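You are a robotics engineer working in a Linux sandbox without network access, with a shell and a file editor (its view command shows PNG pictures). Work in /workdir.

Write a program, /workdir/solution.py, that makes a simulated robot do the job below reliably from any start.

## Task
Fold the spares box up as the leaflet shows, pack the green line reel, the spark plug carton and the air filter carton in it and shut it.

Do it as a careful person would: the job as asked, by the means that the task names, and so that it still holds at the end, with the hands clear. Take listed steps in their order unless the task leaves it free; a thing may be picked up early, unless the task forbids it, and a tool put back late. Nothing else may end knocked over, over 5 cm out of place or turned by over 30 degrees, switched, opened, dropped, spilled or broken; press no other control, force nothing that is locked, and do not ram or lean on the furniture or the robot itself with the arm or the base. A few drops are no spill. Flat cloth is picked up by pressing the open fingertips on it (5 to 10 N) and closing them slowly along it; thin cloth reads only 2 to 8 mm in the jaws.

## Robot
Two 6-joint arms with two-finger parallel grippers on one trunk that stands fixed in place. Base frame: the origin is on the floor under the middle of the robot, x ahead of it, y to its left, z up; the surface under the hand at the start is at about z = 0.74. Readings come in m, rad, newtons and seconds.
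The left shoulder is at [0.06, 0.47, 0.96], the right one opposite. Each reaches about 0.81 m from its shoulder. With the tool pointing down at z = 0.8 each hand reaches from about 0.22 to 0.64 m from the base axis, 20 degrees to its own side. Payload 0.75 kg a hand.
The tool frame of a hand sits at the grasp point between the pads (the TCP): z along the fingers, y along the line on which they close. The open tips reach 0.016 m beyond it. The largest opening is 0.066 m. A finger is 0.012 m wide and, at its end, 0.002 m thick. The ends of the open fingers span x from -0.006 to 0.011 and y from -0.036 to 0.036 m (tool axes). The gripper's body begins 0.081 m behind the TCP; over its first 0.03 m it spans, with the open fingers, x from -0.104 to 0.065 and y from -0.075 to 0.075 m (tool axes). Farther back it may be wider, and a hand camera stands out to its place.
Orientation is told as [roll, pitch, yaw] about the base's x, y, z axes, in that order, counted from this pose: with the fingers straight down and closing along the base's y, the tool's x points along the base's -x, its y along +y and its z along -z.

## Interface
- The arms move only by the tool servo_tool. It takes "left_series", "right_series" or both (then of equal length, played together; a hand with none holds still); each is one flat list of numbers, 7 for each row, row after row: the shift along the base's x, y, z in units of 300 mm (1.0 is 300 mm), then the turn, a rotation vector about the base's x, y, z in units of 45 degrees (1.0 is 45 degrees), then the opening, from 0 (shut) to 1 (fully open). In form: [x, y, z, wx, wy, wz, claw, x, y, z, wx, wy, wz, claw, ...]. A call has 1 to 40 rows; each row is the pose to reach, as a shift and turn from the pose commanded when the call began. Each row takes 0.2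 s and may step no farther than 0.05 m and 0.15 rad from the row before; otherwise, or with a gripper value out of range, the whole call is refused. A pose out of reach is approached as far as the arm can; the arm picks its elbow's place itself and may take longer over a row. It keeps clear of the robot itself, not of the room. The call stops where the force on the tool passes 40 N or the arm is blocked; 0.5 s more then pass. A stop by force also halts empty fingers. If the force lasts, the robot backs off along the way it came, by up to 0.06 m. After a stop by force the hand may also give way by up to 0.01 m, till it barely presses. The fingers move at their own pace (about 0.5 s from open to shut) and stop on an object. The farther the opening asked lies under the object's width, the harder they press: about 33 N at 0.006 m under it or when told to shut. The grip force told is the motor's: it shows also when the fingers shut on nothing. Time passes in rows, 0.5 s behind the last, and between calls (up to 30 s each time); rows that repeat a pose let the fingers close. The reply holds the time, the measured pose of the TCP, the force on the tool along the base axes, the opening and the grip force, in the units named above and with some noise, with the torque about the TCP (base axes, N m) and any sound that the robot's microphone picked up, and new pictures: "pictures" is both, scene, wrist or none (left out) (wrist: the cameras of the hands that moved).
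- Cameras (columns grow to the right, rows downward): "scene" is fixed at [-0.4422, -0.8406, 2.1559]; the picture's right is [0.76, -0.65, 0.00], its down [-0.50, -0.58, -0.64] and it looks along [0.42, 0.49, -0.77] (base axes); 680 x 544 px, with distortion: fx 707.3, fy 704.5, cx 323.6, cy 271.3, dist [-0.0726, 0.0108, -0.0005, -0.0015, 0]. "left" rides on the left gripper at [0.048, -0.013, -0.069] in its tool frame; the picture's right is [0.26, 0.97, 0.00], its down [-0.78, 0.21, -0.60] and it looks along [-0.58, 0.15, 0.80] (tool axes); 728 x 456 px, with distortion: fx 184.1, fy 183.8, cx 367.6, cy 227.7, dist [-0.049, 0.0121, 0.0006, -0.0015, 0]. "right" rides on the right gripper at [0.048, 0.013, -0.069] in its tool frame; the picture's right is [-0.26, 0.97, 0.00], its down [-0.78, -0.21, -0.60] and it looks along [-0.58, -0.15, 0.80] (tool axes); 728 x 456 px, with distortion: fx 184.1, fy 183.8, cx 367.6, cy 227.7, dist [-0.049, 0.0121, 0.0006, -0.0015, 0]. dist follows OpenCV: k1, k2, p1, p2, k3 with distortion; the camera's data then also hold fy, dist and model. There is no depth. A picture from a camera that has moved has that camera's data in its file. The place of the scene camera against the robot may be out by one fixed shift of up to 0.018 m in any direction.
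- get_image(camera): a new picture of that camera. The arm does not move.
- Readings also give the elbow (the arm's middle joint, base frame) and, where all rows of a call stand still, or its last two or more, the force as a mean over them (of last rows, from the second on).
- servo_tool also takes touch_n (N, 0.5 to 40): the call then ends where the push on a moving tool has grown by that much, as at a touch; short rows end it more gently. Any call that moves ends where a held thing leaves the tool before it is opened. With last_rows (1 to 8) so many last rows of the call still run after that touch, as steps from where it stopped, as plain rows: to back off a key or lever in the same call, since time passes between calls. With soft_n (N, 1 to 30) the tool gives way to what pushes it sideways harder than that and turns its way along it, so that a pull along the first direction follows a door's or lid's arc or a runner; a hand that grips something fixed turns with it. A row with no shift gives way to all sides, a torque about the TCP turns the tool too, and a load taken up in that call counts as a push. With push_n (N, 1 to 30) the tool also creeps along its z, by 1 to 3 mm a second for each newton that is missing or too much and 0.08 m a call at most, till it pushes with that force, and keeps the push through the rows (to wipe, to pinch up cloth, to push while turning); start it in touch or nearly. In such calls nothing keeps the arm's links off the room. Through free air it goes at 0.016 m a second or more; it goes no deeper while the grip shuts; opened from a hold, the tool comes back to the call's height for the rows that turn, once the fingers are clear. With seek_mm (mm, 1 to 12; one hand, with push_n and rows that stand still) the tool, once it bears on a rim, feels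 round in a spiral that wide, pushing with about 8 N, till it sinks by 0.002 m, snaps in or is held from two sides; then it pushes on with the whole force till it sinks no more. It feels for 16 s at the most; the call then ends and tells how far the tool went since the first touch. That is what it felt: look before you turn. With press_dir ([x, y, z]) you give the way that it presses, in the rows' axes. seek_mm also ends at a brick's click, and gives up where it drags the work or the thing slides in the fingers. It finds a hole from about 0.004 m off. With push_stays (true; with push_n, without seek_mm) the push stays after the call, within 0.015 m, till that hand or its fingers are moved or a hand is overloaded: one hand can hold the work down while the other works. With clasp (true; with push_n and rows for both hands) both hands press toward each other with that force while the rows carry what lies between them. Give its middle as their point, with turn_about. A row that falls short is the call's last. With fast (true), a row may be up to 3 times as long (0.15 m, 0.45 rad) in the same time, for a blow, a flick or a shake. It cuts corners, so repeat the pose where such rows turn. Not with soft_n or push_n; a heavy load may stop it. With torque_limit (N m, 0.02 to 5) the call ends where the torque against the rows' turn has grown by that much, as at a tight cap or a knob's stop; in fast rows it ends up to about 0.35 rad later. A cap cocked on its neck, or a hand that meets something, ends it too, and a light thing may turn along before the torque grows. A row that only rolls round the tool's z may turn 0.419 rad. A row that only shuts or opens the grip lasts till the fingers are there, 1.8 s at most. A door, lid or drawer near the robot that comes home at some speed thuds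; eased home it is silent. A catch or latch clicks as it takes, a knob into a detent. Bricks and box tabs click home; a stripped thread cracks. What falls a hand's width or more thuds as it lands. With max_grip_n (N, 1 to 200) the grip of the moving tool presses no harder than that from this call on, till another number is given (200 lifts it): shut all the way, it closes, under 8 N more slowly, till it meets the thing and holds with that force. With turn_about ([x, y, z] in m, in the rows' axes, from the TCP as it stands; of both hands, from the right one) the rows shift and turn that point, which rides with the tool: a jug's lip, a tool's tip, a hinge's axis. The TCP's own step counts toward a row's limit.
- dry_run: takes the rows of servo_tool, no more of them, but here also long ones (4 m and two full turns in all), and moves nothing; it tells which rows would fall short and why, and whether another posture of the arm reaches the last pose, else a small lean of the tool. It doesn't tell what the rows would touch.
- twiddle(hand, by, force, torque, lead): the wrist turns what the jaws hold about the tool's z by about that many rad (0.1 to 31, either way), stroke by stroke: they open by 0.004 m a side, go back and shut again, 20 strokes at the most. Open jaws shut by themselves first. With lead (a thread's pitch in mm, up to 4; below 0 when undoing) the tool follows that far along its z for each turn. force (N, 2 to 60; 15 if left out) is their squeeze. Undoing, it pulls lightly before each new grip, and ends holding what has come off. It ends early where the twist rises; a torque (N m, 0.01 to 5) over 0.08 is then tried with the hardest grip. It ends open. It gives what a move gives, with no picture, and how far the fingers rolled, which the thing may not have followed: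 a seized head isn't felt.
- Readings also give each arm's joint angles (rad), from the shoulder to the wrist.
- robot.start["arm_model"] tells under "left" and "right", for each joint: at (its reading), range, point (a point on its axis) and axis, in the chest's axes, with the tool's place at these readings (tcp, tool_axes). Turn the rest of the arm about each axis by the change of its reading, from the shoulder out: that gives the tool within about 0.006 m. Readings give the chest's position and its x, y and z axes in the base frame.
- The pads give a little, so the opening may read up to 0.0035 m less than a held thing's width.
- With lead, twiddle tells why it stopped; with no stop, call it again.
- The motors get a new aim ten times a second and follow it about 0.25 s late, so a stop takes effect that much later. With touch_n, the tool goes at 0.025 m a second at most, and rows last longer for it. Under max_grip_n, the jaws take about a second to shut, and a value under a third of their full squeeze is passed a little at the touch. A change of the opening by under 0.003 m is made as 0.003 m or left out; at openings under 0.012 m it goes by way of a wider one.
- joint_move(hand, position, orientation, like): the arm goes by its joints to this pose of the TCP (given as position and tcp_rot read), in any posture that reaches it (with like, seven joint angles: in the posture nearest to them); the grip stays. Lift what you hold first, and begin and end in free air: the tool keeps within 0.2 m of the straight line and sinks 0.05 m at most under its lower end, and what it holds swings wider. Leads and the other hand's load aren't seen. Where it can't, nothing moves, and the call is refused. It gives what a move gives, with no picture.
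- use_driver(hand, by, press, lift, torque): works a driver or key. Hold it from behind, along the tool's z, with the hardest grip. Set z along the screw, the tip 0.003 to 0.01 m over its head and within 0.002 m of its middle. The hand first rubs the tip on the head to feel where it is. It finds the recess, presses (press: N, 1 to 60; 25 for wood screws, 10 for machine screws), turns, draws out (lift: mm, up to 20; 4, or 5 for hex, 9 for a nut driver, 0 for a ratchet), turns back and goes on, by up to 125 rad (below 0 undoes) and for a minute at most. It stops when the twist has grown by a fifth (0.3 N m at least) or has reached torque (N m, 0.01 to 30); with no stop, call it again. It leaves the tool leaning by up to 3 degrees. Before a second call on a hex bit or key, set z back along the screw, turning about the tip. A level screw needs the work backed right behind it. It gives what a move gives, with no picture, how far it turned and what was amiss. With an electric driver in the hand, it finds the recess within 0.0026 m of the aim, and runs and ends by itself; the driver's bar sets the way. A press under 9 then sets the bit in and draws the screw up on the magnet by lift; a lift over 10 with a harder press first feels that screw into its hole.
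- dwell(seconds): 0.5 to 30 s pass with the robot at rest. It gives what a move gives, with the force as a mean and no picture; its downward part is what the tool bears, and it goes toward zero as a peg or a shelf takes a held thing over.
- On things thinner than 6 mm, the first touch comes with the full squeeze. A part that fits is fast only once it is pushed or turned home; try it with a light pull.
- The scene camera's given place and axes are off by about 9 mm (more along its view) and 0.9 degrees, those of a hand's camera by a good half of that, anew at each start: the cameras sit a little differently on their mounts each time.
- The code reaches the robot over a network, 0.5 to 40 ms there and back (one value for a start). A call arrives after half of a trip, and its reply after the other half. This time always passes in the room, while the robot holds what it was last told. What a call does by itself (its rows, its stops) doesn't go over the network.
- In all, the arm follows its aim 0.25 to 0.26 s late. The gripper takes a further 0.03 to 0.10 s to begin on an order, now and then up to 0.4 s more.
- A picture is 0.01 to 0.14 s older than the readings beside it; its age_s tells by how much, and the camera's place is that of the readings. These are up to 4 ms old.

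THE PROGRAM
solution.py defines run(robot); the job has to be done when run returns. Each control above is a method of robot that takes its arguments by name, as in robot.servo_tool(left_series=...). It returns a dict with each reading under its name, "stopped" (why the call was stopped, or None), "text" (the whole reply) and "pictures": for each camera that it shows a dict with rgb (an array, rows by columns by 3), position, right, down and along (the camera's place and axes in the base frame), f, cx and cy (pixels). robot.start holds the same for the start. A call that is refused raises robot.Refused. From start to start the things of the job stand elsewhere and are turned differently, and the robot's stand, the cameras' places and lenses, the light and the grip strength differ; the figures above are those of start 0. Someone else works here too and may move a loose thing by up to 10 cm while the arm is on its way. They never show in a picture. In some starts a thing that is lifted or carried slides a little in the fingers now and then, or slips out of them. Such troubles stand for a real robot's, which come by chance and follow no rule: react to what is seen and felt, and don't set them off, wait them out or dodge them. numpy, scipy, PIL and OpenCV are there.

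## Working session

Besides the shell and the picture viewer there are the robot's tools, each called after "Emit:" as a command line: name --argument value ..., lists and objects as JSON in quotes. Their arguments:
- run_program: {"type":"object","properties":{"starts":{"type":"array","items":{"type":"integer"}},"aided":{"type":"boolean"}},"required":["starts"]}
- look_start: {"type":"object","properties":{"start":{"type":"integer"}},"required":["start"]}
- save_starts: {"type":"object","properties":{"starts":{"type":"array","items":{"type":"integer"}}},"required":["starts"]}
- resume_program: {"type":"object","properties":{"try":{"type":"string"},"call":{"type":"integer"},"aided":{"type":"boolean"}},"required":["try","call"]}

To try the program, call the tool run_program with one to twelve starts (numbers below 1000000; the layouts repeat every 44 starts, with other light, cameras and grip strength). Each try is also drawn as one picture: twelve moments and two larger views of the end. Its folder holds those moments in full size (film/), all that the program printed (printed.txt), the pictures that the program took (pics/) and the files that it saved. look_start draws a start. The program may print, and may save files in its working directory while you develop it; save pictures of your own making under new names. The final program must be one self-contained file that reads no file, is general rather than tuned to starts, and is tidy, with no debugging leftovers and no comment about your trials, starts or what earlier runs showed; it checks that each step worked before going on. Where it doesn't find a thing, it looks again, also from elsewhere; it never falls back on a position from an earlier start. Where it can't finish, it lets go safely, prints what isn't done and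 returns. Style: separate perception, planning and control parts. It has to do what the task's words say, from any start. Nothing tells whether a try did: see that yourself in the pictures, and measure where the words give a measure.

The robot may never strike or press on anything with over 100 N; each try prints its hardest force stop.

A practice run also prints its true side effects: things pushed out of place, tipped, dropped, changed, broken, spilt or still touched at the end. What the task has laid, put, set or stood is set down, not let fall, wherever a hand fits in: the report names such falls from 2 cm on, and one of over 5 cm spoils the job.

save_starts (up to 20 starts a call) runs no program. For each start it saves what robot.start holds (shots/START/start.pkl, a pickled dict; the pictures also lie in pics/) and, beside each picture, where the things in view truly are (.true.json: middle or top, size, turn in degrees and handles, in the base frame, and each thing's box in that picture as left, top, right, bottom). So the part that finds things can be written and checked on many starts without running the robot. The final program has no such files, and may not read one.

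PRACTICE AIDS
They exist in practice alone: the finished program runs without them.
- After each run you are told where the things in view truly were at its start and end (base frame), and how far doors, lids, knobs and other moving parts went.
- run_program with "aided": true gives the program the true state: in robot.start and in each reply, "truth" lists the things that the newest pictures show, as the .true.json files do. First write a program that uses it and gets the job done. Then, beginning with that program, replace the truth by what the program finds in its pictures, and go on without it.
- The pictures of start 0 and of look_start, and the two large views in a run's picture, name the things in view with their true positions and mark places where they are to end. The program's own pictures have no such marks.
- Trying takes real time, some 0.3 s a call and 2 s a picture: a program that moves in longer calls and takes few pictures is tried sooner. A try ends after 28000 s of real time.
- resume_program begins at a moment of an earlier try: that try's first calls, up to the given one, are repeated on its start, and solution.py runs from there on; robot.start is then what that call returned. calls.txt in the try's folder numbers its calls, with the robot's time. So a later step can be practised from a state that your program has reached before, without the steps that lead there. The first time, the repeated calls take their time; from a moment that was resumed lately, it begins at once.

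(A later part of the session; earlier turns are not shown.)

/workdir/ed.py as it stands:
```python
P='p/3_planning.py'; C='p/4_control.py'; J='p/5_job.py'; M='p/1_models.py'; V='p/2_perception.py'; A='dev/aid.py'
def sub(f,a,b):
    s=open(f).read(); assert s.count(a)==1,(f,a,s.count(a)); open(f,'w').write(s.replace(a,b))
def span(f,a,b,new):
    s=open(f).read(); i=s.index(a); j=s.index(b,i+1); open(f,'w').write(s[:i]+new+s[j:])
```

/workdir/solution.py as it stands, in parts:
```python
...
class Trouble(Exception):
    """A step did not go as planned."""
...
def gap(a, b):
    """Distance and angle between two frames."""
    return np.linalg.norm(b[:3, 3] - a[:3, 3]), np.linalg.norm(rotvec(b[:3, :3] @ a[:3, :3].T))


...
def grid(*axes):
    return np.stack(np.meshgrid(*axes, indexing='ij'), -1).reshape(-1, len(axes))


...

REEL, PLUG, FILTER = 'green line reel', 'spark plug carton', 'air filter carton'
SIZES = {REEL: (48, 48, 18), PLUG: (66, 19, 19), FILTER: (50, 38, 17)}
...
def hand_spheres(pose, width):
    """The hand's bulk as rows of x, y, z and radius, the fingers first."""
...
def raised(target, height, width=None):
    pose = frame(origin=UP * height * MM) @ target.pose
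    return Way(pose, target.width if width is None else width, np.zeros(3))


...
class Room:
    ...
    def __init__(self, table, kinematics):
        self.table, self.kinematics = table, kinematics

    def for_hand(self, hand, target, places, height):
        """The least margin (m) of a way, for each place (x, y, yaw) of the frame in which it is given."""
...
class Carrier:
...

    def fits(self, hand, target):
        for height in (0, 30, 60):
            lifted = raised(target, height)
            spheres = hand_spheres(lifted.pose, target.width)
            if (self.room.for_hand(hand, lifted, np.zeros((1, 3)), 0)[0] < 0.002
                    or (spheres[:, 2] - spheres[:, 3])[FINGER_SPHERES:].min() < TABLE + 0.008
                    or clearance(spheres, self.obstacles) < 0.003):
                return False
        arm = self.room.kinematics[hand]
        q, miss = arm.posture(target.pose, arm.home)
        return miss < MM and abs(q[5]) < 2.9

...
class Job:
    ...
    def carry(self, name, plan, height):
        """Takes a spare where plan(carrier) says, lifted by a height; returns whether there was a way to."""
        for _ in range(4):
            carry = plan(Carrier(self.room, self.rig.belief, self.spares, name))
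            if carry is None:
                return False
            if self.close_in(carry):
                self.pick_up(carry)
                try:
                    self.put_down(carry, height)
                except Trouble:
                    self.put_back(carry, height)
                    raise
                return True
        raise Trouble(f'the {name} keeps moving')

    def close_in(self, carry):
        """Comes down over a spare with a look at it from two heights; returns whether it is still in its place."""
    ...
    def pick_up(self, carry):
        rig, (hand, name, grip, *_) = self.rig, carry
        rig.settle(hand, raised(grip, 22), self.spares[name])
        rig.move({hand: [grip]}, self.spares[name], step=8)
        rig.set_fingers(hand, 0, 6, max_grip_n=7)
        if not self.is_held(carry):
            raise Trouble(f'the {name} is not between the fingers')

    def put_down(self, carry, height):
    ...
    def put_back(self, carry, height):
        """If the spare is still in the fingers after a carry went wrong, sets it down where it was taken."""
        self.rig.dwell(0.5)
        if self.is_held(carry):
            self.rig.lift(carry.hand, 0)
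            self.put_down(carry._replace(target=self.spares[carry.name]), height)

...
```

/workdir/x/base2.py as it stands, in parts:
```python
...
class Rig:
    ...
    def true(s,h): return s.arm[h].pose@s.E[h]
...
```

```bash
cd /workdir && python3 - <<'E'
import glob,json
seen={}
for f in glob.glob('shots/*/**/*.true.json',recursive=True):
    s=int(f.split('/')[1])
    for i in json.load(open(f))['things']:
        if i['name'] in('green line reel','spark plug carton','air filter carton'): seen[(s%44,i['name'][:5])]=i['centre']
print(sorted((v[0],v[1],k) for k,v in seen.items() if v[0]<0.275))
from ed import *
sub(P,'''        self.table, self.kinematics = table, kinematics
''','''        self.table, self.kinematics, self.failed_grips = table, kinematics, []
''')
sub(P,'''    def fits(self, hand, target):
        for height in (0, 30, 60):
            lifted = raised(target, height)
            spheres = hand_spheres(lifted.pose, target.width)
            if (self.room.for_hand(hand, lifted, np.zeros((1, 3)), 0)[0] < 0.002
''','''    def fits(self, hand, target):
        """Whether there is room for a way, also a little nearer to the robot, and nothing like it has failed."""
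        if any(np.less(gap(target.pose, pose), (0.02, 0.3)).all() for pose in self.room.failed_grips):
            return False
        for height in (0, 30, 60):
            lifted = raised(target, height)
            spheres = hand_spheres(lifted.pose, target.width)
            if (self.room.for_hand(hand, lifted, grid((0, -0.012), 0, 0), 0).min() < 0.002
''')
sub(J,'''            if self.close_in(carry):
                self.pick_up(carry)
                try:
                    self.put_down(carry, height)
                except Trouble:
                    self.put_back(carry, height)
                    raise
                return True
        raise Trouble(f'the {name} keeps moving')
''','''            try:
                if not self.close_in(carry):
                    continue
                self.pick_up(carry)
            except Trouble:
                self.room.failed_grips.append(self.spares[name] @ carry.grip.pose)
                raise
            try:
                self.put_down(carry, height)
            except Trouble:
                self.put_back(carry, height)
                raise
            return True
        raise Trouble(f'the {name} keeps moving')
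''')
E
diff -r p p_104; awk 'length>120' p/*.py; ./build.sh final; python3 -c "
import solution as s; print(s.grid((0,-0.012),0,0))"; ls dev; cat build.sh; sed -n 1,80p dev/smoke.py
```

```text
[(0.222, 0.146, (30, 'green')), (0.229, 0.165, (0, 'green')), (0.23, 0.14, (11, 'green')), (0.235, 0.107, (41, 'green')), (0.237, 0.085, (34, 'green')), (0.241, 0.124, (10, 'green')), (0.258, 0.119, (29, 'green')), (0.259, 0.156, (4, 'green')), (0.261, 0.115, (22, 'green')), (0.262, 0.166, (19, 'green')), (0.263, 0.135, (39, 'green')), (0.264, 0.182, (3, 'green')), (0.265, 0.157, (28, 'green')), (0.266, 0.104, (32, 'green')), (0.266, 0.209, (5, 'green')), (0.267, 0.036, (33, 'green'))]
diff -r p/3_planning.py p_104/3_planning.py
421c421
<         self.table, self.kinematics, self.failed_grips = table, kinematics, []
---
>         self.table, self.kinematics = table, kinematics
543,545d542
<         """Whether there is room for a way, also a little nearer to the robot, and nothing like it has failed."""
<         if any(np.less(gap(target.pose, pose), (0.02, 0.3)).all() for pose in self.room.failed_grips):
<             return False
549c546
<             if (self.room.for_hand(hand, lifted, grid((0, -0.012), 0, 0), 0).min() < 0.002
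---
>             if (self.room.for_hand(hand, lifted, np.zeros((1, 3)), 0)[0] < 0.002
diff -r p/5_job.py p_104/5_job.py
122,124c122
<             try:
<                 if not self.close_in(carry):
<                     continue
---
>             if self.close_in(carry):
126,134c124,129
<             except Trouble:
<                 self.room.failed_grips.append(self.spares[name] @ carry.grip.pose)
<                 raise
<             try:
<                 self.put_down(carry, height)
<             except Trouble:
<                 self.put_back(carry, height)
<                 raise
<             return True
---
>                 try:
>                     self.put_down(carry, height)
>                 except Trouble:
>                     self.put_back(carry, height)
>                     raise
>                 return True
[[ 0.     0.     0.   ]
 [-0.012  0.     0.   ]]
aid.py
drop.py
force_ok.py
gremlin.py
mock.py
smoke.py
split.py
x1.py
#!/bin/bash
# ./build.sh final | ./build.sh [NAME=value ...]
cd /workdir; cat p/[1-9]*.py > solution.py
if [ "$1" != final ]; then cat dev/aid.py >> solution.py; echo "RESUME=None; FIRST=None; CHEAT=False; HALT=False; STOP=None; PEEK=None; PEEKCAM=None" >> solution.py; for a in "$@"; do if [ -f "$a" ]; then cat "$a"; else echo "$a"; fi >> solution.py; done; fi
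python3 -m py_compile solution.py
# runs solution.py against a do-nothing robot for a few calls to catch crashes of the dev layer
import pickle,runpy,os,sys,numpy as np
os.makedirs('/tmp/smoke',exist_ok=True); st=pickle.load(open('/workdir/shots/8/start.pkl','rb')); os.chdir('/tmp/smoke')
class R:
    class Refused(Exception): pass
    start=st; n=0
    def __getattr__(s,m):
        def f(**a):
            R.n+=1
            if R.n>8: raise SystemExit
            return {**st,'stopped':None,'text':''}
        return f
try: runpy.run_path('/workdir/solution.py')['run'](R())
except SystemExit: pass
print('smoke ok',R.n)
```

```bash
cd /workdir && rm -rf p_107 && cp -r p p_107 && ./build.sh final && cp solution.py x/final_107.py && python3 dev/smoke.py
```

```text
smoke ok 9
```

Emit:
run_program --starts '[220,230,250,254,256,257,258,259,260,261,262,275]' --aided false

```text
start 220: the program ran to its end; ended at 1026 s after 606 calls; force stops 0; side effects: none; picture: runs/107_start220/film.png
truly, at the start (base frame, m): spares box middle [0.327, -0.165, 0.741], turned 180.0 degrees; green line reel middle [0.229, 0.165, 0.749], turned -97.0 degrees; spares box inside top [0.327, -0.166, 0.743], turned 180.0 degrees; spark plug carton middle [0.308, 0.191, 0.749], turned -53.0 degrees; air filter carton middle [0.416, 0.144, 0.748], turned -111.0 degrees; spares box front wall middle [0.327, -0.07, 0.741], turned to -0.0 degrees (shut 90.0, open 0.0); spares box wall top middle [0.327, -0.045, 0.741], turned to -0.0 degrees (shut 90.0, open 0.0); spares box inner wall middle [0.327, -0.019, 0.741], turned to 0.0 degrees (shut 90.0, open 0.0); spares box left front ear middle [0.431, -0.068, 0.741], turned to -0.0 degrees (shut 90.0, open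 0.0); spares box right front ear middle [0.223, -0.068, 0.741], turned to -0.0 degrees (shut 90.0, open 0.0); spares box left side middle [0.431, -0.165, 0.741], turned to 0.0 degrees (shut 90.0, open 0.0); spares box right side middle [0.223, -0.165, 0.741], turned to 0.0 degrees (shut 90.0, open 0.0); spares box back wall middle [0.327, -0.259, 0.741], turned to -0.0 degrees (shut 90.0, open 0.0); spares box left back ear middle [0.431, -0.259, 0.741], turned to 0.0 degrees (shut 90.0, open 0.0); spares box leaflet middle [0.616, -0.183, 0.873], turned -103.0 degrees; spares box right back ear middle [0.223, -0.258, 0.741], turned to 0.0 degrees (shut 90.0, open 0.0)
truly, at the end (base frame, m): spares box inside top [0.344, -0.002, 0.743], turned -168.0 degrees; spares box wall top middle [0.33, 0.067, 0.787], turned to 89.2 degrees (shut 90.0, open 0.0); spares box front wall middle [0.329, 0.07, 0.764], turned to 89.4 degrees (shut 90.0, open 0.0); spares box inner wall middle [0.33, 0.063, 0.764], turned to 89.9 degrees (shut 90.0, open 0.0); spares box lid flap middle [0.331, 0.059, 0.762], turned to 84.2 degrees (shut 90.0, open 0.0); spares box lid middle [0.345, -0.007, 0.783], turned to 95.4 degrees (shut 90.0, open 0.0); spares box back wall middle [0.359, -0.071, 0.764], turned to 87.4 degrees (shut 90.0, open 0.0); spares box left side middle [0.423, 0.017, 0.764], turned to 91.6 degrees (shut 90.0, open 0.0); spares box right lid wing middle [0.271, -0.021, 0.766], turned to 94.2 degrees (shut 90.0, open 0.0); spares box right side middle [0.265, -0.017, 0.764], turned to 91.6 degrees (shut 90.0, open 0.0); spares box leaflet middle [0.616, -0.183, 0.873], turned -103.0 degrees; orange t-shirt middle [0.484, -0.572, 0.777], its own corners (two of the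 hem, then the upper outer ends) [[0.413, -0.571, 0.741], [0.483, -0.558, 0.742], [0.536, -0.661, 0.741], [0.435, -0.497, 0.742]], the middle of its top edge [0.573, -0.583, 0.745], 18% lying open
truly, parts that move: spares box front wall turns from 90 (shut) to 0 (open) degrees: -0 at the start, -0 to 90.7 on the way, 89.4 at the end; spares box wall top turns from 90 (shut) to 0 (open) degrees: -0 at the start, -0.8 to 91.1 on the way, 89.2 at the end; spares box inner wall turns from 90 (shut) to 0 (open) degrees: 0 at the start, 0 to 123.1 on the way, 89.9 at the end; spares box left front ear turns from 90 (shut) to 0 (open) degrees: -0 at the start, -18.4 to 148.1 on the way, 89.6 at the end; spares box right front ear turns from 90 (shut) to 0 (open) degrees: -0 at the start, -24.3 to 148.8 on the way, 89.6 at the end; spares box left side turns from 90 (shut) to 0 (open) degrees: 0 at the start, 0 to 142.7 on the way, 91.6 at the end; spares box right side turns from 90 (shut) to 0 (open) degrees: 0 at the start, 0 to 144.8 on the way, 91.6 at the end; spares box back wall turns from 90 (shut) to 0 (open) degrees: -0 at the start, -0.6 to 90.7 on the way, 87.4 at the end

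start 230: the program ran to its end; ended at 1033 s after 592 calls; force stops 0; side effects: none; picture: runs/107_start230/film.png
truly, at the start (base frame, m): spares box middle [0.332, -0.231, 0.741], turned 172.0 degrees; green line reel middle [0.241, 0.124, 0.749], turned -81.0 degrees; spares box inside top [0.332, -0.232, 0.743], turned 172.0 degrees; spark plug carton middle [0.329, 0.108, 0.749], turned -98.0 degrees; air filter carton middle [0.401, 0.083, 0.748], turned -63.0 degrees; spares box left side middle [0.435, -0.246, 0.741], turned to 0.0 degrees (shut 90.0, open 0.0); spares box front wall middle [0.345, -0.137, 0.741], turned to -0.0 degrees (shut 90.0, open 0.0); spares box back wall middle [0.318, -0.324, 0.741], turned to -0.0 degrees (shut 90.0, open 0.0); spares box wall top middle [0.349, -0.112, 0.741], turned to -0.0 degrees (shut 90.0, open 0.0); spares box leaflet middle [0.598, -0.23, 0.873], turned -90.0 degrees; spares box left front ear middle [0.449, -0.15, 0.741], turned to -0.0 degrees (shut 90.0, open 0.0); spares box right side middle [0.229, -0.216, 0.741], turned to -0.0 degrees (shut 90.0, open 0.0); spares box left back ear middle [0.421, -0.338, 0.741], turned to 0.0 degrees (shut 90.0, open 0.0); spares box inner wall middle [0.353, -0.086, 0.741], turned to 0.0 degrees (shut 90.0, open 0.0); spares box right front ear middle [0.243, -0.12, 0.741], turned to -0.0 degrees (shut 90.0, open 0.0); spares box right back ear middle [0.216, -0.308, 0.741], turned to 0.0 degrees (shut 90.0, open 0.0)
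truly, at the end (base frame, m): spares box middle [0.341, 0.027, 0.741], turned -168.0 degrees; spares box inside top [0.341, 0.025, 0.743], turned -168.0 degrees; spares box wall top middle [0.327, 0.094, 0.787], turned to 90.2 degrees (shut 90.0, open 0.0); spares box front wall middle [0.326, 0.097, 0.764], turned to 89.4 degrees (shut 90.0, open 0.0); spares box inner wall middle [0.328, 0.09, 0.764], turned to 88.9 degrees (shut 90.0, open 0.0); spares box lid flap middle [0.328, 0.086, 0.762], turned to 84.1 degrees (shut 90.0, open 0.0); spares box right front ear middle [0.275, 0.083, 0.764], turned to 89.6 degrees (shut 90.0, open 0.0); spares box back wall middle [0.356, -0.044, 0.764], turned to 87.4 degrees (shut 90.0, open 0.0); spares box lid middle [0.342, 0.02, 0.783], turned to 95.4 degrees (shut 90.0, open 0.0); spares box left side middle [0.42, 0.044, 0.764], turned to 91.6 degrees (shut 90.0, open 0.0); spares box right lid wing middle [0.268, 0.006, 0.766], turned to 93.9 degrees (shut 90.0, open 0.0); spares box right side middle [0.261, 0.01, 0.764], turned to 89.7 degrees (shut 90.0, open 0.0); spares box leaflet middle [0.598, -0.23, 0.873], turned -90.0 degrees
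truly, parts that move: spares box left side turns from 90 (shut) to 0 (open) degrees: 0 at the start, 0 to 142.3 on the way, 91.6 at the end; spares box front wall turns from 90 (shut) to 0 (open) degrees: -0 at the start, -0 to 90.7 on the way, 89.4 at the end; spares box back wall turns from 90 (shut) to 0 (open) degrees: -0 at the start, -0.4 to 90.7 on the way, 87.4 at the end; spares box wall top turns from 90 (shut) to 0 (open) degrees: -0 at the start, -0.1 to 93 on the way, 90.2 at the end; spares box left front ear turns from 90 (shut) to 0 (open) degrees: -0 at the start, -17.3 to 148.4 on the way, 89.6 at the end; spares box right side turns from 90 (shut) to 0 (open) degrees: -0 at the start, -0 to 143.2 on the way, 89.7 at the end; spares box left back ear turns from 90 (shut) to 0 (open) degrees: 0 at the start, -17.2 to 157.6 on the way, 89.5 at the end; spares box inner wall turns from 90 (shut) to 0 (open) degrees: 0 at the start, 0 to 123 on the way, 88.9 at the end

start 250: the program ran to its end; ended at 995 s after 565 calls; force stops 0; side effects: none; picture: runs/107_start250/film.png
truly, at the start (base frame, m): spares box middle [0.352, -0.159, 0.741], turned -171.0 degrees; green line reel middle [0.222, 0.146, 0.749], turned -109.0 degrees; spares box inside top [0.352, -0.16, 0.743], turned -171.0 degrees; spark plug carton middle [0.339, 0.186, 0.749], turned -76.0 degrees; air filter carton middle [0.438, 0.19, 0.748], turned -68.0 degrees; spares box right front ear middle [0.234, -0.078, 0.741], turned to -0.0 degrees (shut 90.0, open 0.0); spares box front wall middle [0.338, -0.065, 0.741], turned to -0.0 degrees (shut 90.0, open 0.0); spares box wall top middle [0.334, -0.04, 0.741], turned to -0.0 degrees (shut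 90.0, open 0.0); spares box inner wall middle [0.33, -0.015, 0.741], turned to 0.0 degrees (shut 90.0, open 0.0); spares box right side middle [0.249, -0.174, 0.741], turned to 0.0 degrees (shut 90.0, open 0.0); spares box left front ear middle [0.44, -0.048, 0.741], turned to -0.0 degrees (shut 90.0, open 0.0); spares box right back ear middle [0.263, -0.267, 0.741], turned to 0.0 degrees (shut 90.0, open 0.0); spares box left side middle [0.455, -0.143, 0.741], turned to 0.0 degrees (shut 90.0, open 0.0); spares box back wall middle [0.366, -0.252, 0.741], turned to -0.0 degrees (shut 90.0, open 0.0); spares box left back ear middle [0.468, -0.236, 0.741], turned to 0.0 degrees (shut 90.0, open 0.0); spares box leaflet middle [0.6, -0.157, 0.873], turned -84.0 degrees
truly, at the end (base frame, m): spares box middle [0.35, 0.03, 0.741], turned -168.0 degrees; spares box inside top [0.35, 0.028, 0.743], turned -168.0 degrees; spares box wall top middle [0.336, 0.097, 0.787], turned to 88.0 degrees (shut 90.0, open 0.0); spares box front wall middle [0.335, 0.1, 0.764], turned to 89.4 degrees (shut 90.0, open 0.0); spares box inner wall middle [0.337, 0.093, 0.765], turned to 91.1 degrees (shut 90.0, open 0.0); spares box lid flap middle [0.338, 0.089, 0.762], turned to 84.2 degrees (shut 90.0, open 0.0); spares box lid middle [0.351, 0.023, 0.783], turned to 95.4 degrees (shut 90.0, open 0.0); spares box back wall middle [0.364, -0.041, 0.764], turned to 87.4 degrees (shut 90.0, open 0.0); spares box left side middle [0.429, 0.046, 0.764], turned to 91.6 degrees (shut 90.0, open 0.0); spares box right lid wing middle [0.277, 0.01, 0.766], turned to 96.0 degrees (shut 90.0, open 0.0); spares box right side middle [0.27, 0.014, 0.764], turned to 91.6 degrees (shut 90.0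, open 0.0); spares box leaflet middle [0.6, -0.157, 0.873], turned -84.0 degrees; orange t-shirt middle [0.484, -0.572, 0.777], its own corners (two of the hem, then the upper outer ends) [[0.413, -0.571, 0.741], [0.483, -0.558, 0.742], [0.536, -0.661, 0.741], [0.435, -0.497, 0.742]], the middle of its top edge [0.573, -0.583, 0.745], 18% lying open
truly, parts that move: spares box right front ear turns from 90 (shut) to 0 (open) degrees: -0 at the start, -25.3 to 151.6 on the way, 89.6 at the end; spares box front wall turns from 90 (shut) to 0 (open) degrees: -0 at the start, -0 to 90.6 on the way, 89.4 at the end; spares box wall top turns from 90 (shut) to 0 (open) degrees: -0 at the start, -0.1 to 90 on the way, 88 at the end; spares box inner wall turns from 90 (shut) to 0 (open) degrees: 0 at the start, -0.1 to 121.6 on the way, 91.1 at the end; spares box right side turns from 90 (shut) to 0 (open) degrees: 0 at the start, 0 to 145.2 on the way, 91.6 at the end; spares box left front ear turns from 90 (shut) to 0 (open) degrees: -0 at the start, -23.9 to 148.9 on the way, 89.6 at the end; spares box right back ear turns from 90 (shut) to 0 (open) degrees: 0 at the start, -25.3 to 160.6 on the way, 90 at the end; spares box left side turns from 90 (shut) to 0 (open) degrees: 0 at the start, 0 to 144.7 on the way, 91.6 at the end

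start 254: the program ran to its end; ended at 1008 s after 573 calls; force stops 0; side effects: none; picture: runs/107_start254/film.png
truly, at the start (base frame, m): spares box middle [0.346, -0.166, 0.741], turned 173.0 degrees; green line reel middle [0.237, 0.085, 0.749], turned -105.0 degrees; spares box inside top [0.346, -0.168, 0.743], turned 173.0 degrees; spark plug carton middle [0.326, 0.123, 0.749], turned -113.0 degrees; air filter carton middle [0.432, 0.128, 0.748], turned -105.0 degrees; spares box right side middle [0.243, -0.153, 0.741], turned to 0.0 degrees (shut 90.0, open 0.0); spares box right front ear middle [0.255, -0.057, 0.741], turned to -0.0 degrees (shut 90.0, open 0.0); spares box inner wall middle [0.365, -0.022, 0.741], turned to 0.0 degrees (shut 90.0, open 0.0); spares box front wall middle [0.358, -0.073, 0.741], turned to -0.0 degrees (shut 90.0, open 0.0); spares box right back ear middle [0.231, -0.246, 0.741], turned to 0.0 degrees (shut 90.0, open 0.0); spares box wall top middle [0.361, -0.047, 0.741], turned to -0.0 degrees (shut 90.0, open 0.0); spares box back wall middle [0.334, -0.26, 0.741], turned to -0.0 degrees (shut 90.0, open 0.0); spares box left side middle [0.449, -0.18, 0.741], turned to 0.0 degrees (shut 90.0, open 0.0); spares box left front ear middle [0.462, -0.084, 0.741], turned to -0.0 degrees (shut 90.0, open 0.0); spares box right lid wing middle [0.229, -0.339, 0.741], turned to 0.0 degrees (shut 90.0, open 0.0); spares box left back ear middle [0.437, -0.273, 0.741], turned to 0.0 degrees (shut 90.0, open 0.0)
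truly, at the end (base frame, m): spares box inside top [0.346, 0.021, 0.743], turned -166.0 degrees; spares box wall top middle [0.329, 0.089, 0.787], turned to 89.2 degrees (shut 90.0, open 0.0); spares box front wall middle [0.328, 0.093, 0.764], turned to 89.4 degrees (shut 90.0, open 0.0); spares box inner wall middle [0.329, 0.086, 0.764], turned to 89.9 degrees (shut 90.0, open 0.0); spares box lid flap middle [0.331, 0.081, 0.762], turned to 84.3 degrees (shut 90.0, open 0.0); spares box lid middle [0.347, 0.016, 0.783], turned to 95.3 degrees (shut 90.0, open 0.0); spares box back wall middle [0.363, -0.047, 0.764], turned to 87.4 degrees (shut 90.0, open 0.0); spares box left side middle [0.424, 0.043, 0.764], turned to 91.6 degrees (shut 90.0, open 0.0); spares box right lid wing middle [0.273, -0.001, 0.766], turned to 93.9 degrees (shut 90.0, open 0.0); spares box right side middle [0.267, 0.003, 0.764], turned to 91.6 degrees (shut 90.0, open 0.0); spares box leaflet middle [0.607, -0.236, 0.873], turned -91.0 degrees
truly, parts that move: spares box right side turns from 90 (shut) to 0 (open) degrees: 0 at the start, 0 to 145.4 on the way, 91.6 at the end; spares box right front ear turns from 90 (shut) to 0 (open) degrees: -0 at the start, -25.9 to 151.3 on the way, 89.6 at the end; spares box inner wall turns from 90 (shut) to 0 (open) degrees: 0 at the start, 0 to 121.2 on the way, 89.9 at the end; spares box front wall turns from 90 (shut) to 0 (open) degrees: -0 at the start, -0 to 90.6 on the way, 89.4 at the end; spares box right back ear turns from 90 (shut) to 0 (open) degrees: 0 at the start, -25.9 to 160.6 on the way, 90 at the end; spares box wall top turns from 90 (shut) to 0 (open) degrees: -0 at the start, -0.1 to 91.2 on the way, 89.2 at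 the end; spares box back wall turns from 90 (shut) to 0 (open) degrees: -0 at the start, -0.6 to 90.7 on the way, 87.4 at the end; spares box left side turns from 90 (shut) to 0 (open) degrees: 0 at the start, 0 to 143.9 on the way, 91.6 at the end

start 256: the program ran to its end; ended at 989 s after 558 calls; force stops 0; side effects: none; picture: runs/107_start256/film.png
truly, at the start (base frame, m): spares box middle [0.448, -0.127, 0.741], turned 159.0 degrees; green line reel middle [0.318, 0.106, 0.749], turned -108.0 degrees; spares box inside top [0.447, -0.128, 0.743], turned 159.0 degrees; spark plug carton middle [0.452, 0.118, 0.749], turned -93.0 degrees; air filter carton middle [0.513, 0.087, 0.748], turned -68.0 degrees; spares box right side middle [0.35, -0.089, 0.741], turned to 0.0 degrees (shut 90.0, open 0.0); spares box right back ear middle [0.317, -0.177, 0.741], turned to 0.0 degrees (shut 90.0, open 0.0); spares box back wall middle [0.414, -0.215, 0.741], turned to -0.0 degrees (shut 90.0, open 0.0); spares box right front ear middle [0.385, 0.001, 0.741], turned to -0.0 degrees (shut 90.0, open 0.0); spares box right lid wing middle [0.293, -0.266, 0.741], turned to 0.0 degrees (shut 90.0, open 0.0); spares box front wall middle [0.482, -0.039, 0.741], turned to -0.0 degrees (shut 90.0, open 0.0); spares box lid middle [0.382, -0.298, 0.741], turned to -0.0 degrees (shut 90.0, open 0.0); spares box wall top middle [0.491, -0.015, 0.741], turned to -0.0 degrees (shut 90.0, open 0.0); spares box inner wall middle [0.5, 0.009, 0.741], turned to 0.0 degrees (shut 90.0, open 0.0); spares box left side middle [0.545, -0.164, 0.741], turned to 0.0 degrees (shut 90.0, open 0.0); spares box left back ear middle [0.511, -0.251,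 0.741], turned to 0.0 degrees (shut 90.0, open 0.0)
truly, at the end (base frame, m): spares box middle [0.363, 0.009, 0.741], turned -173.0 degrees; spares box inside top [0.363, 0.007, 0.743], turned -173.0 degrees; spares box wall top middle [0.355, 0.077, 0.786], turned to 91.3 degrees (shut 90.0, open 0.0); spares box front wall middle [0.354, 0.08, 0.764], turned to 89.4 degrees (shut 90.0, open 0.0); spares box inner wall middle [0.355, 0.073, 0.764], turned to 87.9 degrees (shut 90.0, open 0.0); spares box lid flap middle [0.356, 0.069, 0.762], turned to 84.0 degrees (shut 90.0, open 0.0); spares box right front ear middle [0.303, 0.071, 0.764], turned to 89.6 degrees (shut 90.0, open 0.0); spares box back wall middle [0.371, -0.063, 0.764], turned to 87.4 degrees (shut 90.0, open 0.0); spares box lid middle [0.363, 0.002, 0.783], turned to 95.4 degrees (shut 90.0, open 0.0); spares box left side middle [0.443, 0.018, 0.764], turned to 91.6 degrees (shut 90.0, open 0.0); spares box right side middle [0.282, 0.0, 0.764], turned to 90.7 degrees (shut 90.0, open 0.0); spares box right lid wing middle [0.288, -0.005, 0.766], turned to 94.6 degrees (shut 90.0, open 0.0); spares box leaflet middle [0.732, -0.192, 0.873], turned -86.0 degrees
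truly, parts that move: spares box right side turns from 90 (shut) to 0 (open) degrees: 0 at the start, 0 to 147.1 on the way, 90.7 at the end; spares box right back ear turns from 90 (shut) to 0 (open) degrees: 0 at the start, -29.8 to 160 on the way, 89.4 at the end; spares box back wall turns from 90 (shut) to 0 (open) degrees: -0 at the start, -0.6 to 90.7 on the way, 87.4 at the end; spares box right front ear turns from 90 (shut) to 0 (open) degrees: -0 at the start, -29.9 to 150.7 on the way, 89.6 at the end; spares box right lid wing turns from 90 (shut) to 0 (open) degrees: 0 at the start, 0 to 162.4 on the way, 94.6 at the end; spares box front wall turns from 90 (shut) to 0 (open) degrees: -0 at the start, -0 to 90.7 on the way, 89.4 at the end; spares box lid turns from 90 (shut) to 0 (open) degrees: -0 at the start, -0.2 to 95.5 on the way, 95.4 at the end; spares box wall top turns from 90 (shut) to 0 (open) degrees: -0 at the start, -0.1 to 92.7 on the way, 91.3 at the end

start 257: the program ran to its end; ended at 968 s after 566 calls; force stops 0; side effects: none; picture: runs/107_start257/film.png
truly, at the start (base frame, m): spares box middle [0.46, -0.136, 0.741], turned -179.0 degrees; green line reel middle [0.335, 0.117, 0.749], turned -119.0 degrees; spares box inside top [0.46, -0.138, 0.743], turned -179.0 degrees; spark plug carton middle [0.458, 0.102, 0.749], turned -108.0 degrees; air filter carton middle [0.525, 0.154, 0.748], turned -107.0 degrees; spares box right front ear middle [0.355, -0.041, 0.741], turned to -0.0 degrees (shut 90.0, open 0.0); spares box inner wall middle [0.459, 0.01, 0.741], turned to 0.0 degrees (shut 90.0, open 0.0); spares box right side middle [0.356, -0.137, 0.741], turned to 0.0 degrees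 (shut 90.0, open 0.0); spares box wall top middle [0.459, -0.016, 0.741], turned to -0.0 degrees (shut 90.0, open 0.0); spares box right back ear middle [0.358, -0.231, 0.741], turned to 0.0 degrees (shut 90.0, open 0.0); spares box front wall middle [0.459, -0.042, 0.741], turned to -0.0 degrees (shut 90.0, open 0.0); spares box back wall middle [0.462, -0.23, 0.741], turned to -0.0 degrees (shut 90.0, open 0.0); spares box right lid wing middle [0.369, -0.323, 0.741], turned to 0.0 degrees (shut 90.0, open 0.0); spares box left front ear middle [0.563, -0.038, 0.741], turned to -0.0 degrees (shut 90.0, open 0.0); spares box left side middle [0.565, -0.135, 0.741], turned to 0.0 degrees (shut 90.0, open 0.0); spares box lid middle [0.463, -0.319, 0.741], turned to -0.0 degrees (shut 90.0, open 0.0)
truly, at the end (base frame, m): spares box middle [0.364, 0.033, 0.741], turned -172.0 degrees; spares box inside top [0.364, 0.032, 0.743], turned -172.0 degrees; spares box wall top middle [0.355, 0.101, 0.786], turned to 90.7 degrees (shut 90.0, open 0.0); spares box front wall middle [0.354, 0.105, 0.764], turned to 89.4 degrees (shut 90.0, open 0.0); spares box inner wall middle [0.355, 0.098, 0.764], turned to 88.4 degrees (shut 90.0, open 0.0); spares box lid flap middle [0.356, 0.093, 0.762], turned to 84.2 degrees (shut 90.0, open 0.0); spares box right front ear middle [0.303, 0.094, 0.763], turned to 89.6 degrees (shut 90.0, open 0.0); spares box lid middle [0.365, 0.027, 0.783], turned to 95.4 degrees (shut 90.0, open 0.0); spares box back wall middle [0.373, -0.038, 0.764], turned to 87.4 degrees (shut 90.0, open 0.0); spares box left side middle [0.444, 0.044, 0.764], turned to 91.6 degrees (shut 90.0, open 0.0); spares box right lid wing middle [0.29, 0.019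, 0.766], turned to 96.1 degrees (shut 90.0, open 0.0); spares box right side middle [0.283, 0.023, 0.764], turned to 91.5 degrees (shut 90.0, open 0.0); spares box leaflet middle [0.722, -0.204, 0.873], turned -92.0 degrees
truly, parts that move: spares box right front ear turns from 90 (shut) to 0 (open) degrees: -0 at the start, -26.5 to 150.4 on the way, 89.6 at the end; spares box inner wall turns from 90 (shut) to 0 (open) degrees: 0 at the start, 0 to 122.3 on the way, 88.4 at the end; spares box right side turns from 90 (shut) to 0 (open) degrees: 0 at the start, 0 to 145.6 on the way, 91.5 at the end; spares box wall top turns from 90 (shut) to 0 (open) degrees: -0 at the start, -0.1 to 92.8 on the way, 90.7 at the end; spares box right back ear turns from 90 (shut) to 0 (open) degrees: 0 at the start, -26.5 to 161.4 on the way, 89.6 at the end; spares box front wall turns from 90 (shut) to 0 (open) degrees: -0 at the start, -0 to 90.7 on the way, 89.4 at the end; spares box back wall turns from 90 (shut) to 0 (open) degrees: -0 at the start, -0.7 to 90.7 on the way, 87.4 at the end; spares box right lid wing turns from 90 (shut) to 0 (open) degrees: 0 at the start, 0 to 165.7 on the way, 96.1 at the end

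start 258: the program ran to its end; ended at 989 s after 563 calls; force stops 0; side effects: none; picture: runs/107_start258/film.png
truly, at the start (base frame, m): spares box middle [0.438, -0.175, 0.741], turned 170.0 degrees; green line reel middle [0.343, 0.122, 0.749], turned -119.0 degrees; spares box inside top [0.438, -0.177, 0.743], turned 170.0 degrees; spark plug carton middle [0.42, 0.12, 0.749], turned -91.0 degrees; air filter carton middle [0.501, 0.135, 0.748], turned -75.0 degrees; spares box right side middle [0.336, -0.157, 0.741], turned to -0.0 degrees (shut 90.0, open 0.0); spares box right back ear middle [0.32, -0.249, 0.741], turned to 0.0 degrees (shut 90.0, open 0.0); spares box back wall middle [0.422, -0.268, 0.741], turned to -0.0 degrees (shut 90.0, open 0.0); spares box right front ear middle [0.353, -0.062, 0.741], turned to -0.0 degrees (shut 90.0, open 0.0); spares box front wall middle [0.455, -0.083, 0.741], turned to -0.0 degrees (shut 90.0, open 0.0); spares box wall top middle [0.46, -0.057, 0.741], turned to -0.0 degrees (shut 90.0, open 0.0); spares box left side middle [0.541, -0.194, 0.741], turned to 0.0 degrees (shut 90.0, open 0.0); spares box inner wall middle [0.464, -0.032, 0.741], turned to 0.0 degrees (shut 90.0, open 0.0); spares box left back ear middle [0.524, -0.286, 0.741], turned to 0.0 degrees (shut 90.0, open 0.0); spares box right lid wing middle [0.313, -0.342, 0.741], turned to 0.0 degrees (shut 90.0, open 0.0); spares box lid middle [0.406, -0.356, 0.741], turned to -0.0 degrees (shut 90.0, open 0.0)
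truly, at the end (base frame, m): spares box middle [0.354, 0.008, 0.741], turned -172.0 degrees; spares box inside top [0.354, 0.006, 0.743], turned -172.0 degrees; spares box wall top middle [0.344, 0.076, 0.787], turned to 86.8 degrees (shut 90.0, open 0.0); spares box front wall middle [0.344, 0.079, 0.764], turned to 89.4 degrees (shut 90.0, open 0.0); spares box inner wall middle [0.345, 0.072, 0.765], turned to 92.3 degrees (shut 90.0, open 0.0); spares box lid flap middle [0.345, 0.067, 0.762], turned to 84.2 degrees (shut 90.0, open 0.0); spares box lid middle [0.355, 0.001, 0.783], turned to 95.4 degrees (shut 90.0, open 0.0); spares box back wall middle [0.364, -0.064, 0.764], turned to 87.4 degrees (shut 90.0, open 0.0); spares box left side middle [0.434, 0.019, 0.764], turned to 91.6 degrees (shut 90.0, open 0.0); spares box right lid wing middle [0.281, -0.008, 0.766], turned to 99.9 degrees (shut 90.0, open 0.0); spares box right side middle [0.274, -0.004, 0.764], turned to 91.6 degrees (shut 90.0, open 0.0); spares box leaflet middle [0.703, -0.235, 0.873], turned -92.0 degrees
truly, parts that move: spares box right side turns from 90 (shut) to 0 (open) degrees: -0 at the start, -0 to 145.7 on the way, 91.6 at the end; spares box right back ear turns from 90 (shut) to 0 (open) degrees: 0 at the start, -26.6 to 160.2 on the way, 89.5 at the end; spares box back wall turns from 90 (shut) to 0 (open) degrees: -0 at the start, -0.4 to 90.7 on the way, 87.4 at the end; spares box right front ear turns from 90 (shut) to 0 (open) degrees: -0 at the start, -26.6 to 150.6 on the way, 89.6 at the end; spares box front wall turns from 90 (shut) to 0 (open) degrees: -0 at the start, -0 to 90.7 on the way, 89.4 at the end; spares box wall top turns from 90 (shut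) to 0 (open) degrees: -0 at the start, -0.1 to 92.1 on the way, 86.8 at the end; spares box left side turns from 90 (shut) to 0 (open) degrees: 0 at the start, 0 to 142.8 on the way, 91.6 at the end; spares box inner wall turns from 90 (shut) to 0 (open) degrees: 0 at the start, 0 to 121.1 on the way, 92.3 at the end

start 259: the program ran to its end; ended at 1150 s after 653 calls; force stops 1, the hardest at 40 N; side effects: none; picture: runs/107_start259/film.png
truly, at the start (base frame, m): spares box middle [0.376, -0.147, 0.741], turned 163.0 degrees; green line reel middle [0.263, 0.135, 0.749], turned -111.0 degrees; spares box inside top [0.376, -0.148, 0.743], turned 163.0 degrees; spark plug carton middle [0.401, 0.093, 0.749], turned -90.0 degrees; air filter carton middle [0.481, 0.143, 0.748], turned -67.0 degrees; spares box front wall middle [0.404, -0.057, 0.741], turned to -0.0 degrees (shut 90.0, open 0.0); spares box left side middle [0.476, -0.178, 0.741], turned to 0.0 degrees (shut 90.0, open 0.0); spares box wall top middle [0.412, -0.032, 0.741], turned to -0.0 degrees (shut 90.0, open 0.0); spares box left front ear middle [0.504, -0.085, 0.741], turned to -0.0 degrees (shut 90.0, open 0.0); spares box back wall middle [0.348, -0.237, 0.741], turned to -0.0 degrees (shut 90.0, open 0.0); spares box right side middle [0.277, -0.116, 0.741], turned to 0.0 degrees (shut 90.0, open 0.0); spares box inner wall middle [0.42, -0.008, 0.741], turned to 0.0 degrees (shut 90.0, open 0.0); spares box right front ear middle [0.306, -0.024, 0.741], turned to -0.0 degrees (shut 90.0, open 0.0); spares box left back ear middle [0.448, -0.267, 0.741], turned to 0.0 degrees (shut 90.0, open 0.0); spares box right back ear middle [0.249, -0.205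, 0.741], turned to 0.0 degrees (shut 90.0, open 0.0); spares box leaflet middle [0.638, -0.246, 0.873], turned -86.0 degrees
truly, at the end (base frame, m): spares box middle [0.316, 0.004, 0.741], turned -164.0 degrees; spares box inside top [0.317, 0.002, 0.743], turned -164.0 degrees; spares box wall top middle [0.298, 0.07, 0.787], turned to 89.8 degrees (shut 90.0, open 0.0); spares box front wall middle [0.297, 0.073, 0.764], turned to 89.4 degrees (shut 90.0, open 0.0); spares box inner wall middle [0.299, 0.066, 0.764], turned to 89.3 degrees (shut 90.0, open 0.0); spares box lid flap middle [0.3, 0.062, 0.762], turned to 84.2 degrees (shut 90.0, open 0.0); spares box lid middle [0.318, -0.003, 0.783], turned to 95.4 degrees (shut 90.0, open 0.0); spares box back wall middle [0.336, -0.066, 0.764], turned to 87.4 degrees (shut 90.0, open 0.0); spares box left side middle [0.394, 0.025, 0.764], turned to 91.5 degrees (shut 90.0, open 0.0); spares box right lid wing middle [0.246, -0.021, 0.766], turned to 99.0 degrees (shut 90.0, open 0.0); spares box right side middle [0.238, -0.018, 0.764], turned to 89.8 degrees (shut 90.0, open 0.0); spares box leaflet middle [0.638, -0.246, 0.873], turned -86.0 degrees
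truly, parts that move: spares box front wall turns from 90 (shut) to 0 (open) degrees: -0 at the start, -0 to 91.2 on the way, 89.4 at the end; spares box left side turns from 90 (shut) to 0 (open) degrees: 0 at the start, 0 to 142.1 on the way, 91.5 at the end; spares box wall top turns from 90 (shut) to 0 (open) degrees: -0 at the start, -8.6 to 91.5 on the way, 89.8 at the end; spares box left front ear turns from 90 (shut) to 0 (open) degrees: -0 at the start, -16.6 to 148.9 on the way, 89.6 at the end; spares box back wall turns from 90 (shut) to 0 (open) degrees: -0 at the start, -0.7 to 90.7 on the way, 87.4 at the end; spares box right side turns from 90 (shut) to 0 (open) degrees: 0 at the start, 0 to 148.5 on the way, 89.8 at the end; spares box inner wall turns from 90 (shut) to 0 (open) degrees: 0 at the start, 0 to 122.7 on the way, 89.3 at the end; spares box right front ear turns from 90 (shut) to 0 (open) degrees: -0 at the start, -35.9 to 150.3 on the way, 89.6 at the end

start 260: the program ran to its end; ended at 997 s after 580 calls; force stops 0; side effects: none; picture: runs/107_start260/film.png
truly, at the start (base frame, m): spares box middle [0.415, -0.237, 0.741], turned -170.0 degrees; green line reel middle [0.332, 0.077, 0.749], turned -99.0 degrees; spares box inside top [0.416, -0.239, 0.743], turned -170.0 degrees; spark plug carton middle [0.454, 0.084, 0.749], turned -108.0 degrees; air filter carton middle [0.517, 0.037, 0.748], turned -114.0 degrees; spares box back wall middle [0.432, -0.33, 0.741], turned to -0.0 degrees (shut 90.0, open 0.0); spares box left side middle [0.518, -0.219, 0.741], turned to 0.0 degrees (shut 90.0, open 0.0); spares box right side middle [0.313, -0.256, 0.741], turned to 0.0 degrees (shut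 90.0, open 0.0); spares box left back ear middle [0.534, -0.311, 0.741], turned to 0.0 degrees (shut 90.0, open 0.0); spares box front wall middle [0.399, -0.145, 0.741], turned to -0.0 degrees (shut 90.0, open 0.0); spares box right back ear middle [0.329, -0.348, 0.741], turned to 0.0 degrees (shut 90.0, open 0.0); spares box wall top middle [0.394, -0.119, 0.741], turned to -0.0 degrees (shut 90.0, open 0.0); spares box lid middle [0.447, -0.418, 0.741], turned to -0.0 degrees (shut 90.0, open 0.0); spares box left front ear middle [0.501, -0.124, 0.741], turned to -0.0 degrees (shut 90.0, open 0.0); spares box right front ear middle [0.296, -0.16, 0.741], turned to -0.0 degrees (shut 90.0, open 0.0); spares box inner wall middle [0.39, -0.094, 0.741], turned to 0.0 degrees (shut 90.0, open 0.0)
truly, at the end (base frame, m): spares box middle [0.36, 0.029, 0.741], turned -170.0 degrees; spares box inside top [0.36, 0.027, 0.743], turned -170.0 degrees; spares box wall top middle [0.348, 0.096, 0.787], turned to 88.8 degrees (shut 90.0, open 0.0); spares box front wall middle [0.347, 0.099, 0.764], turned to 89.4 degrees (shut 90.0, open 0.0); spares box inner wall middle [0.349, 0.092, 0.764], turned to 90.3 degrees (shut 90.0, open 0.0); spares box lid flap middle [0.349, 0.088, 0.762], turned to 84.2 degrees (shut 90.0, open 0.0); spares box right front ear middle [0.296, 0.087, 0.763], turned to 89.6 degrees (shut 90.0, open 0.0); spares box back wall middle [0.372, -0.043, 0.764], turned to 87.4 degrees (shut 90.0, open 0.0); spares box lid middle [0.361, 0.022, 0.783], turned to 95.4 degrees (shut 90.0, open 0.0); spares box left side middle [0.439, 0.042, 0.764], turned to 91.6 degrees (shut 90.0, open 0.0); spares box right lid wing middle [0.286, 0.011,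 0.766], turned to 95.5 degrees (shut 90.0, open 0.0); spares box right side middle [0.28, 0.015, 0.764], turned to 91.6 degrees (shut 90.0, open 0.0); spares box leaflet middle [0.694, -0.225, 0.873], turned -89.0 degrees
truly, parts that move: spares box back wall turns from 90 (shut) to 0 (open) degrees: -0 at the start, -0.1 to 90.6 on the way, 87.4 at the end; spares box left side turns from 90 (shut) to 0 (open) degrees: 0 at the start, 0 to 142.6 on the way, 91.6 at the end; spares box right side turns from 90 (shut) to 0 (open) degrees: 0 at the start, 0 to 143.1 on the way, 91.6 at the end; spares box left back ear turns from 90 (shut) to 0 (open) degrees: 0 at the start, -18.1 to 159.2 on the way, 89.7 at the end; spares box front wall turns from 90 (shut) to 0 (open) degrees: -0 at the start, -0 to 90.6 on the way, 89.4 at the end; spares box right back ear turns from 90 (shut) to 0 (open) degrees: 0 at the start, -19.4 to 161.4 on the way, 89.7 at the end; spares box wall top turns from 90 (shut) to 0 (open) degrees: -0 at the start, -0.1 to 90.7 on the way, 88.8 at the end; spares box lid turns from 90 (shut) to 0 (open) degrees: -0 at the start, -0.2 to 95.4 on the way, 95.4 at the end

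start 261: the program ran to its end; ended at 1014 s after 602 calls; force stops 0; side effects: none; picture: runs/107_start261/film.png
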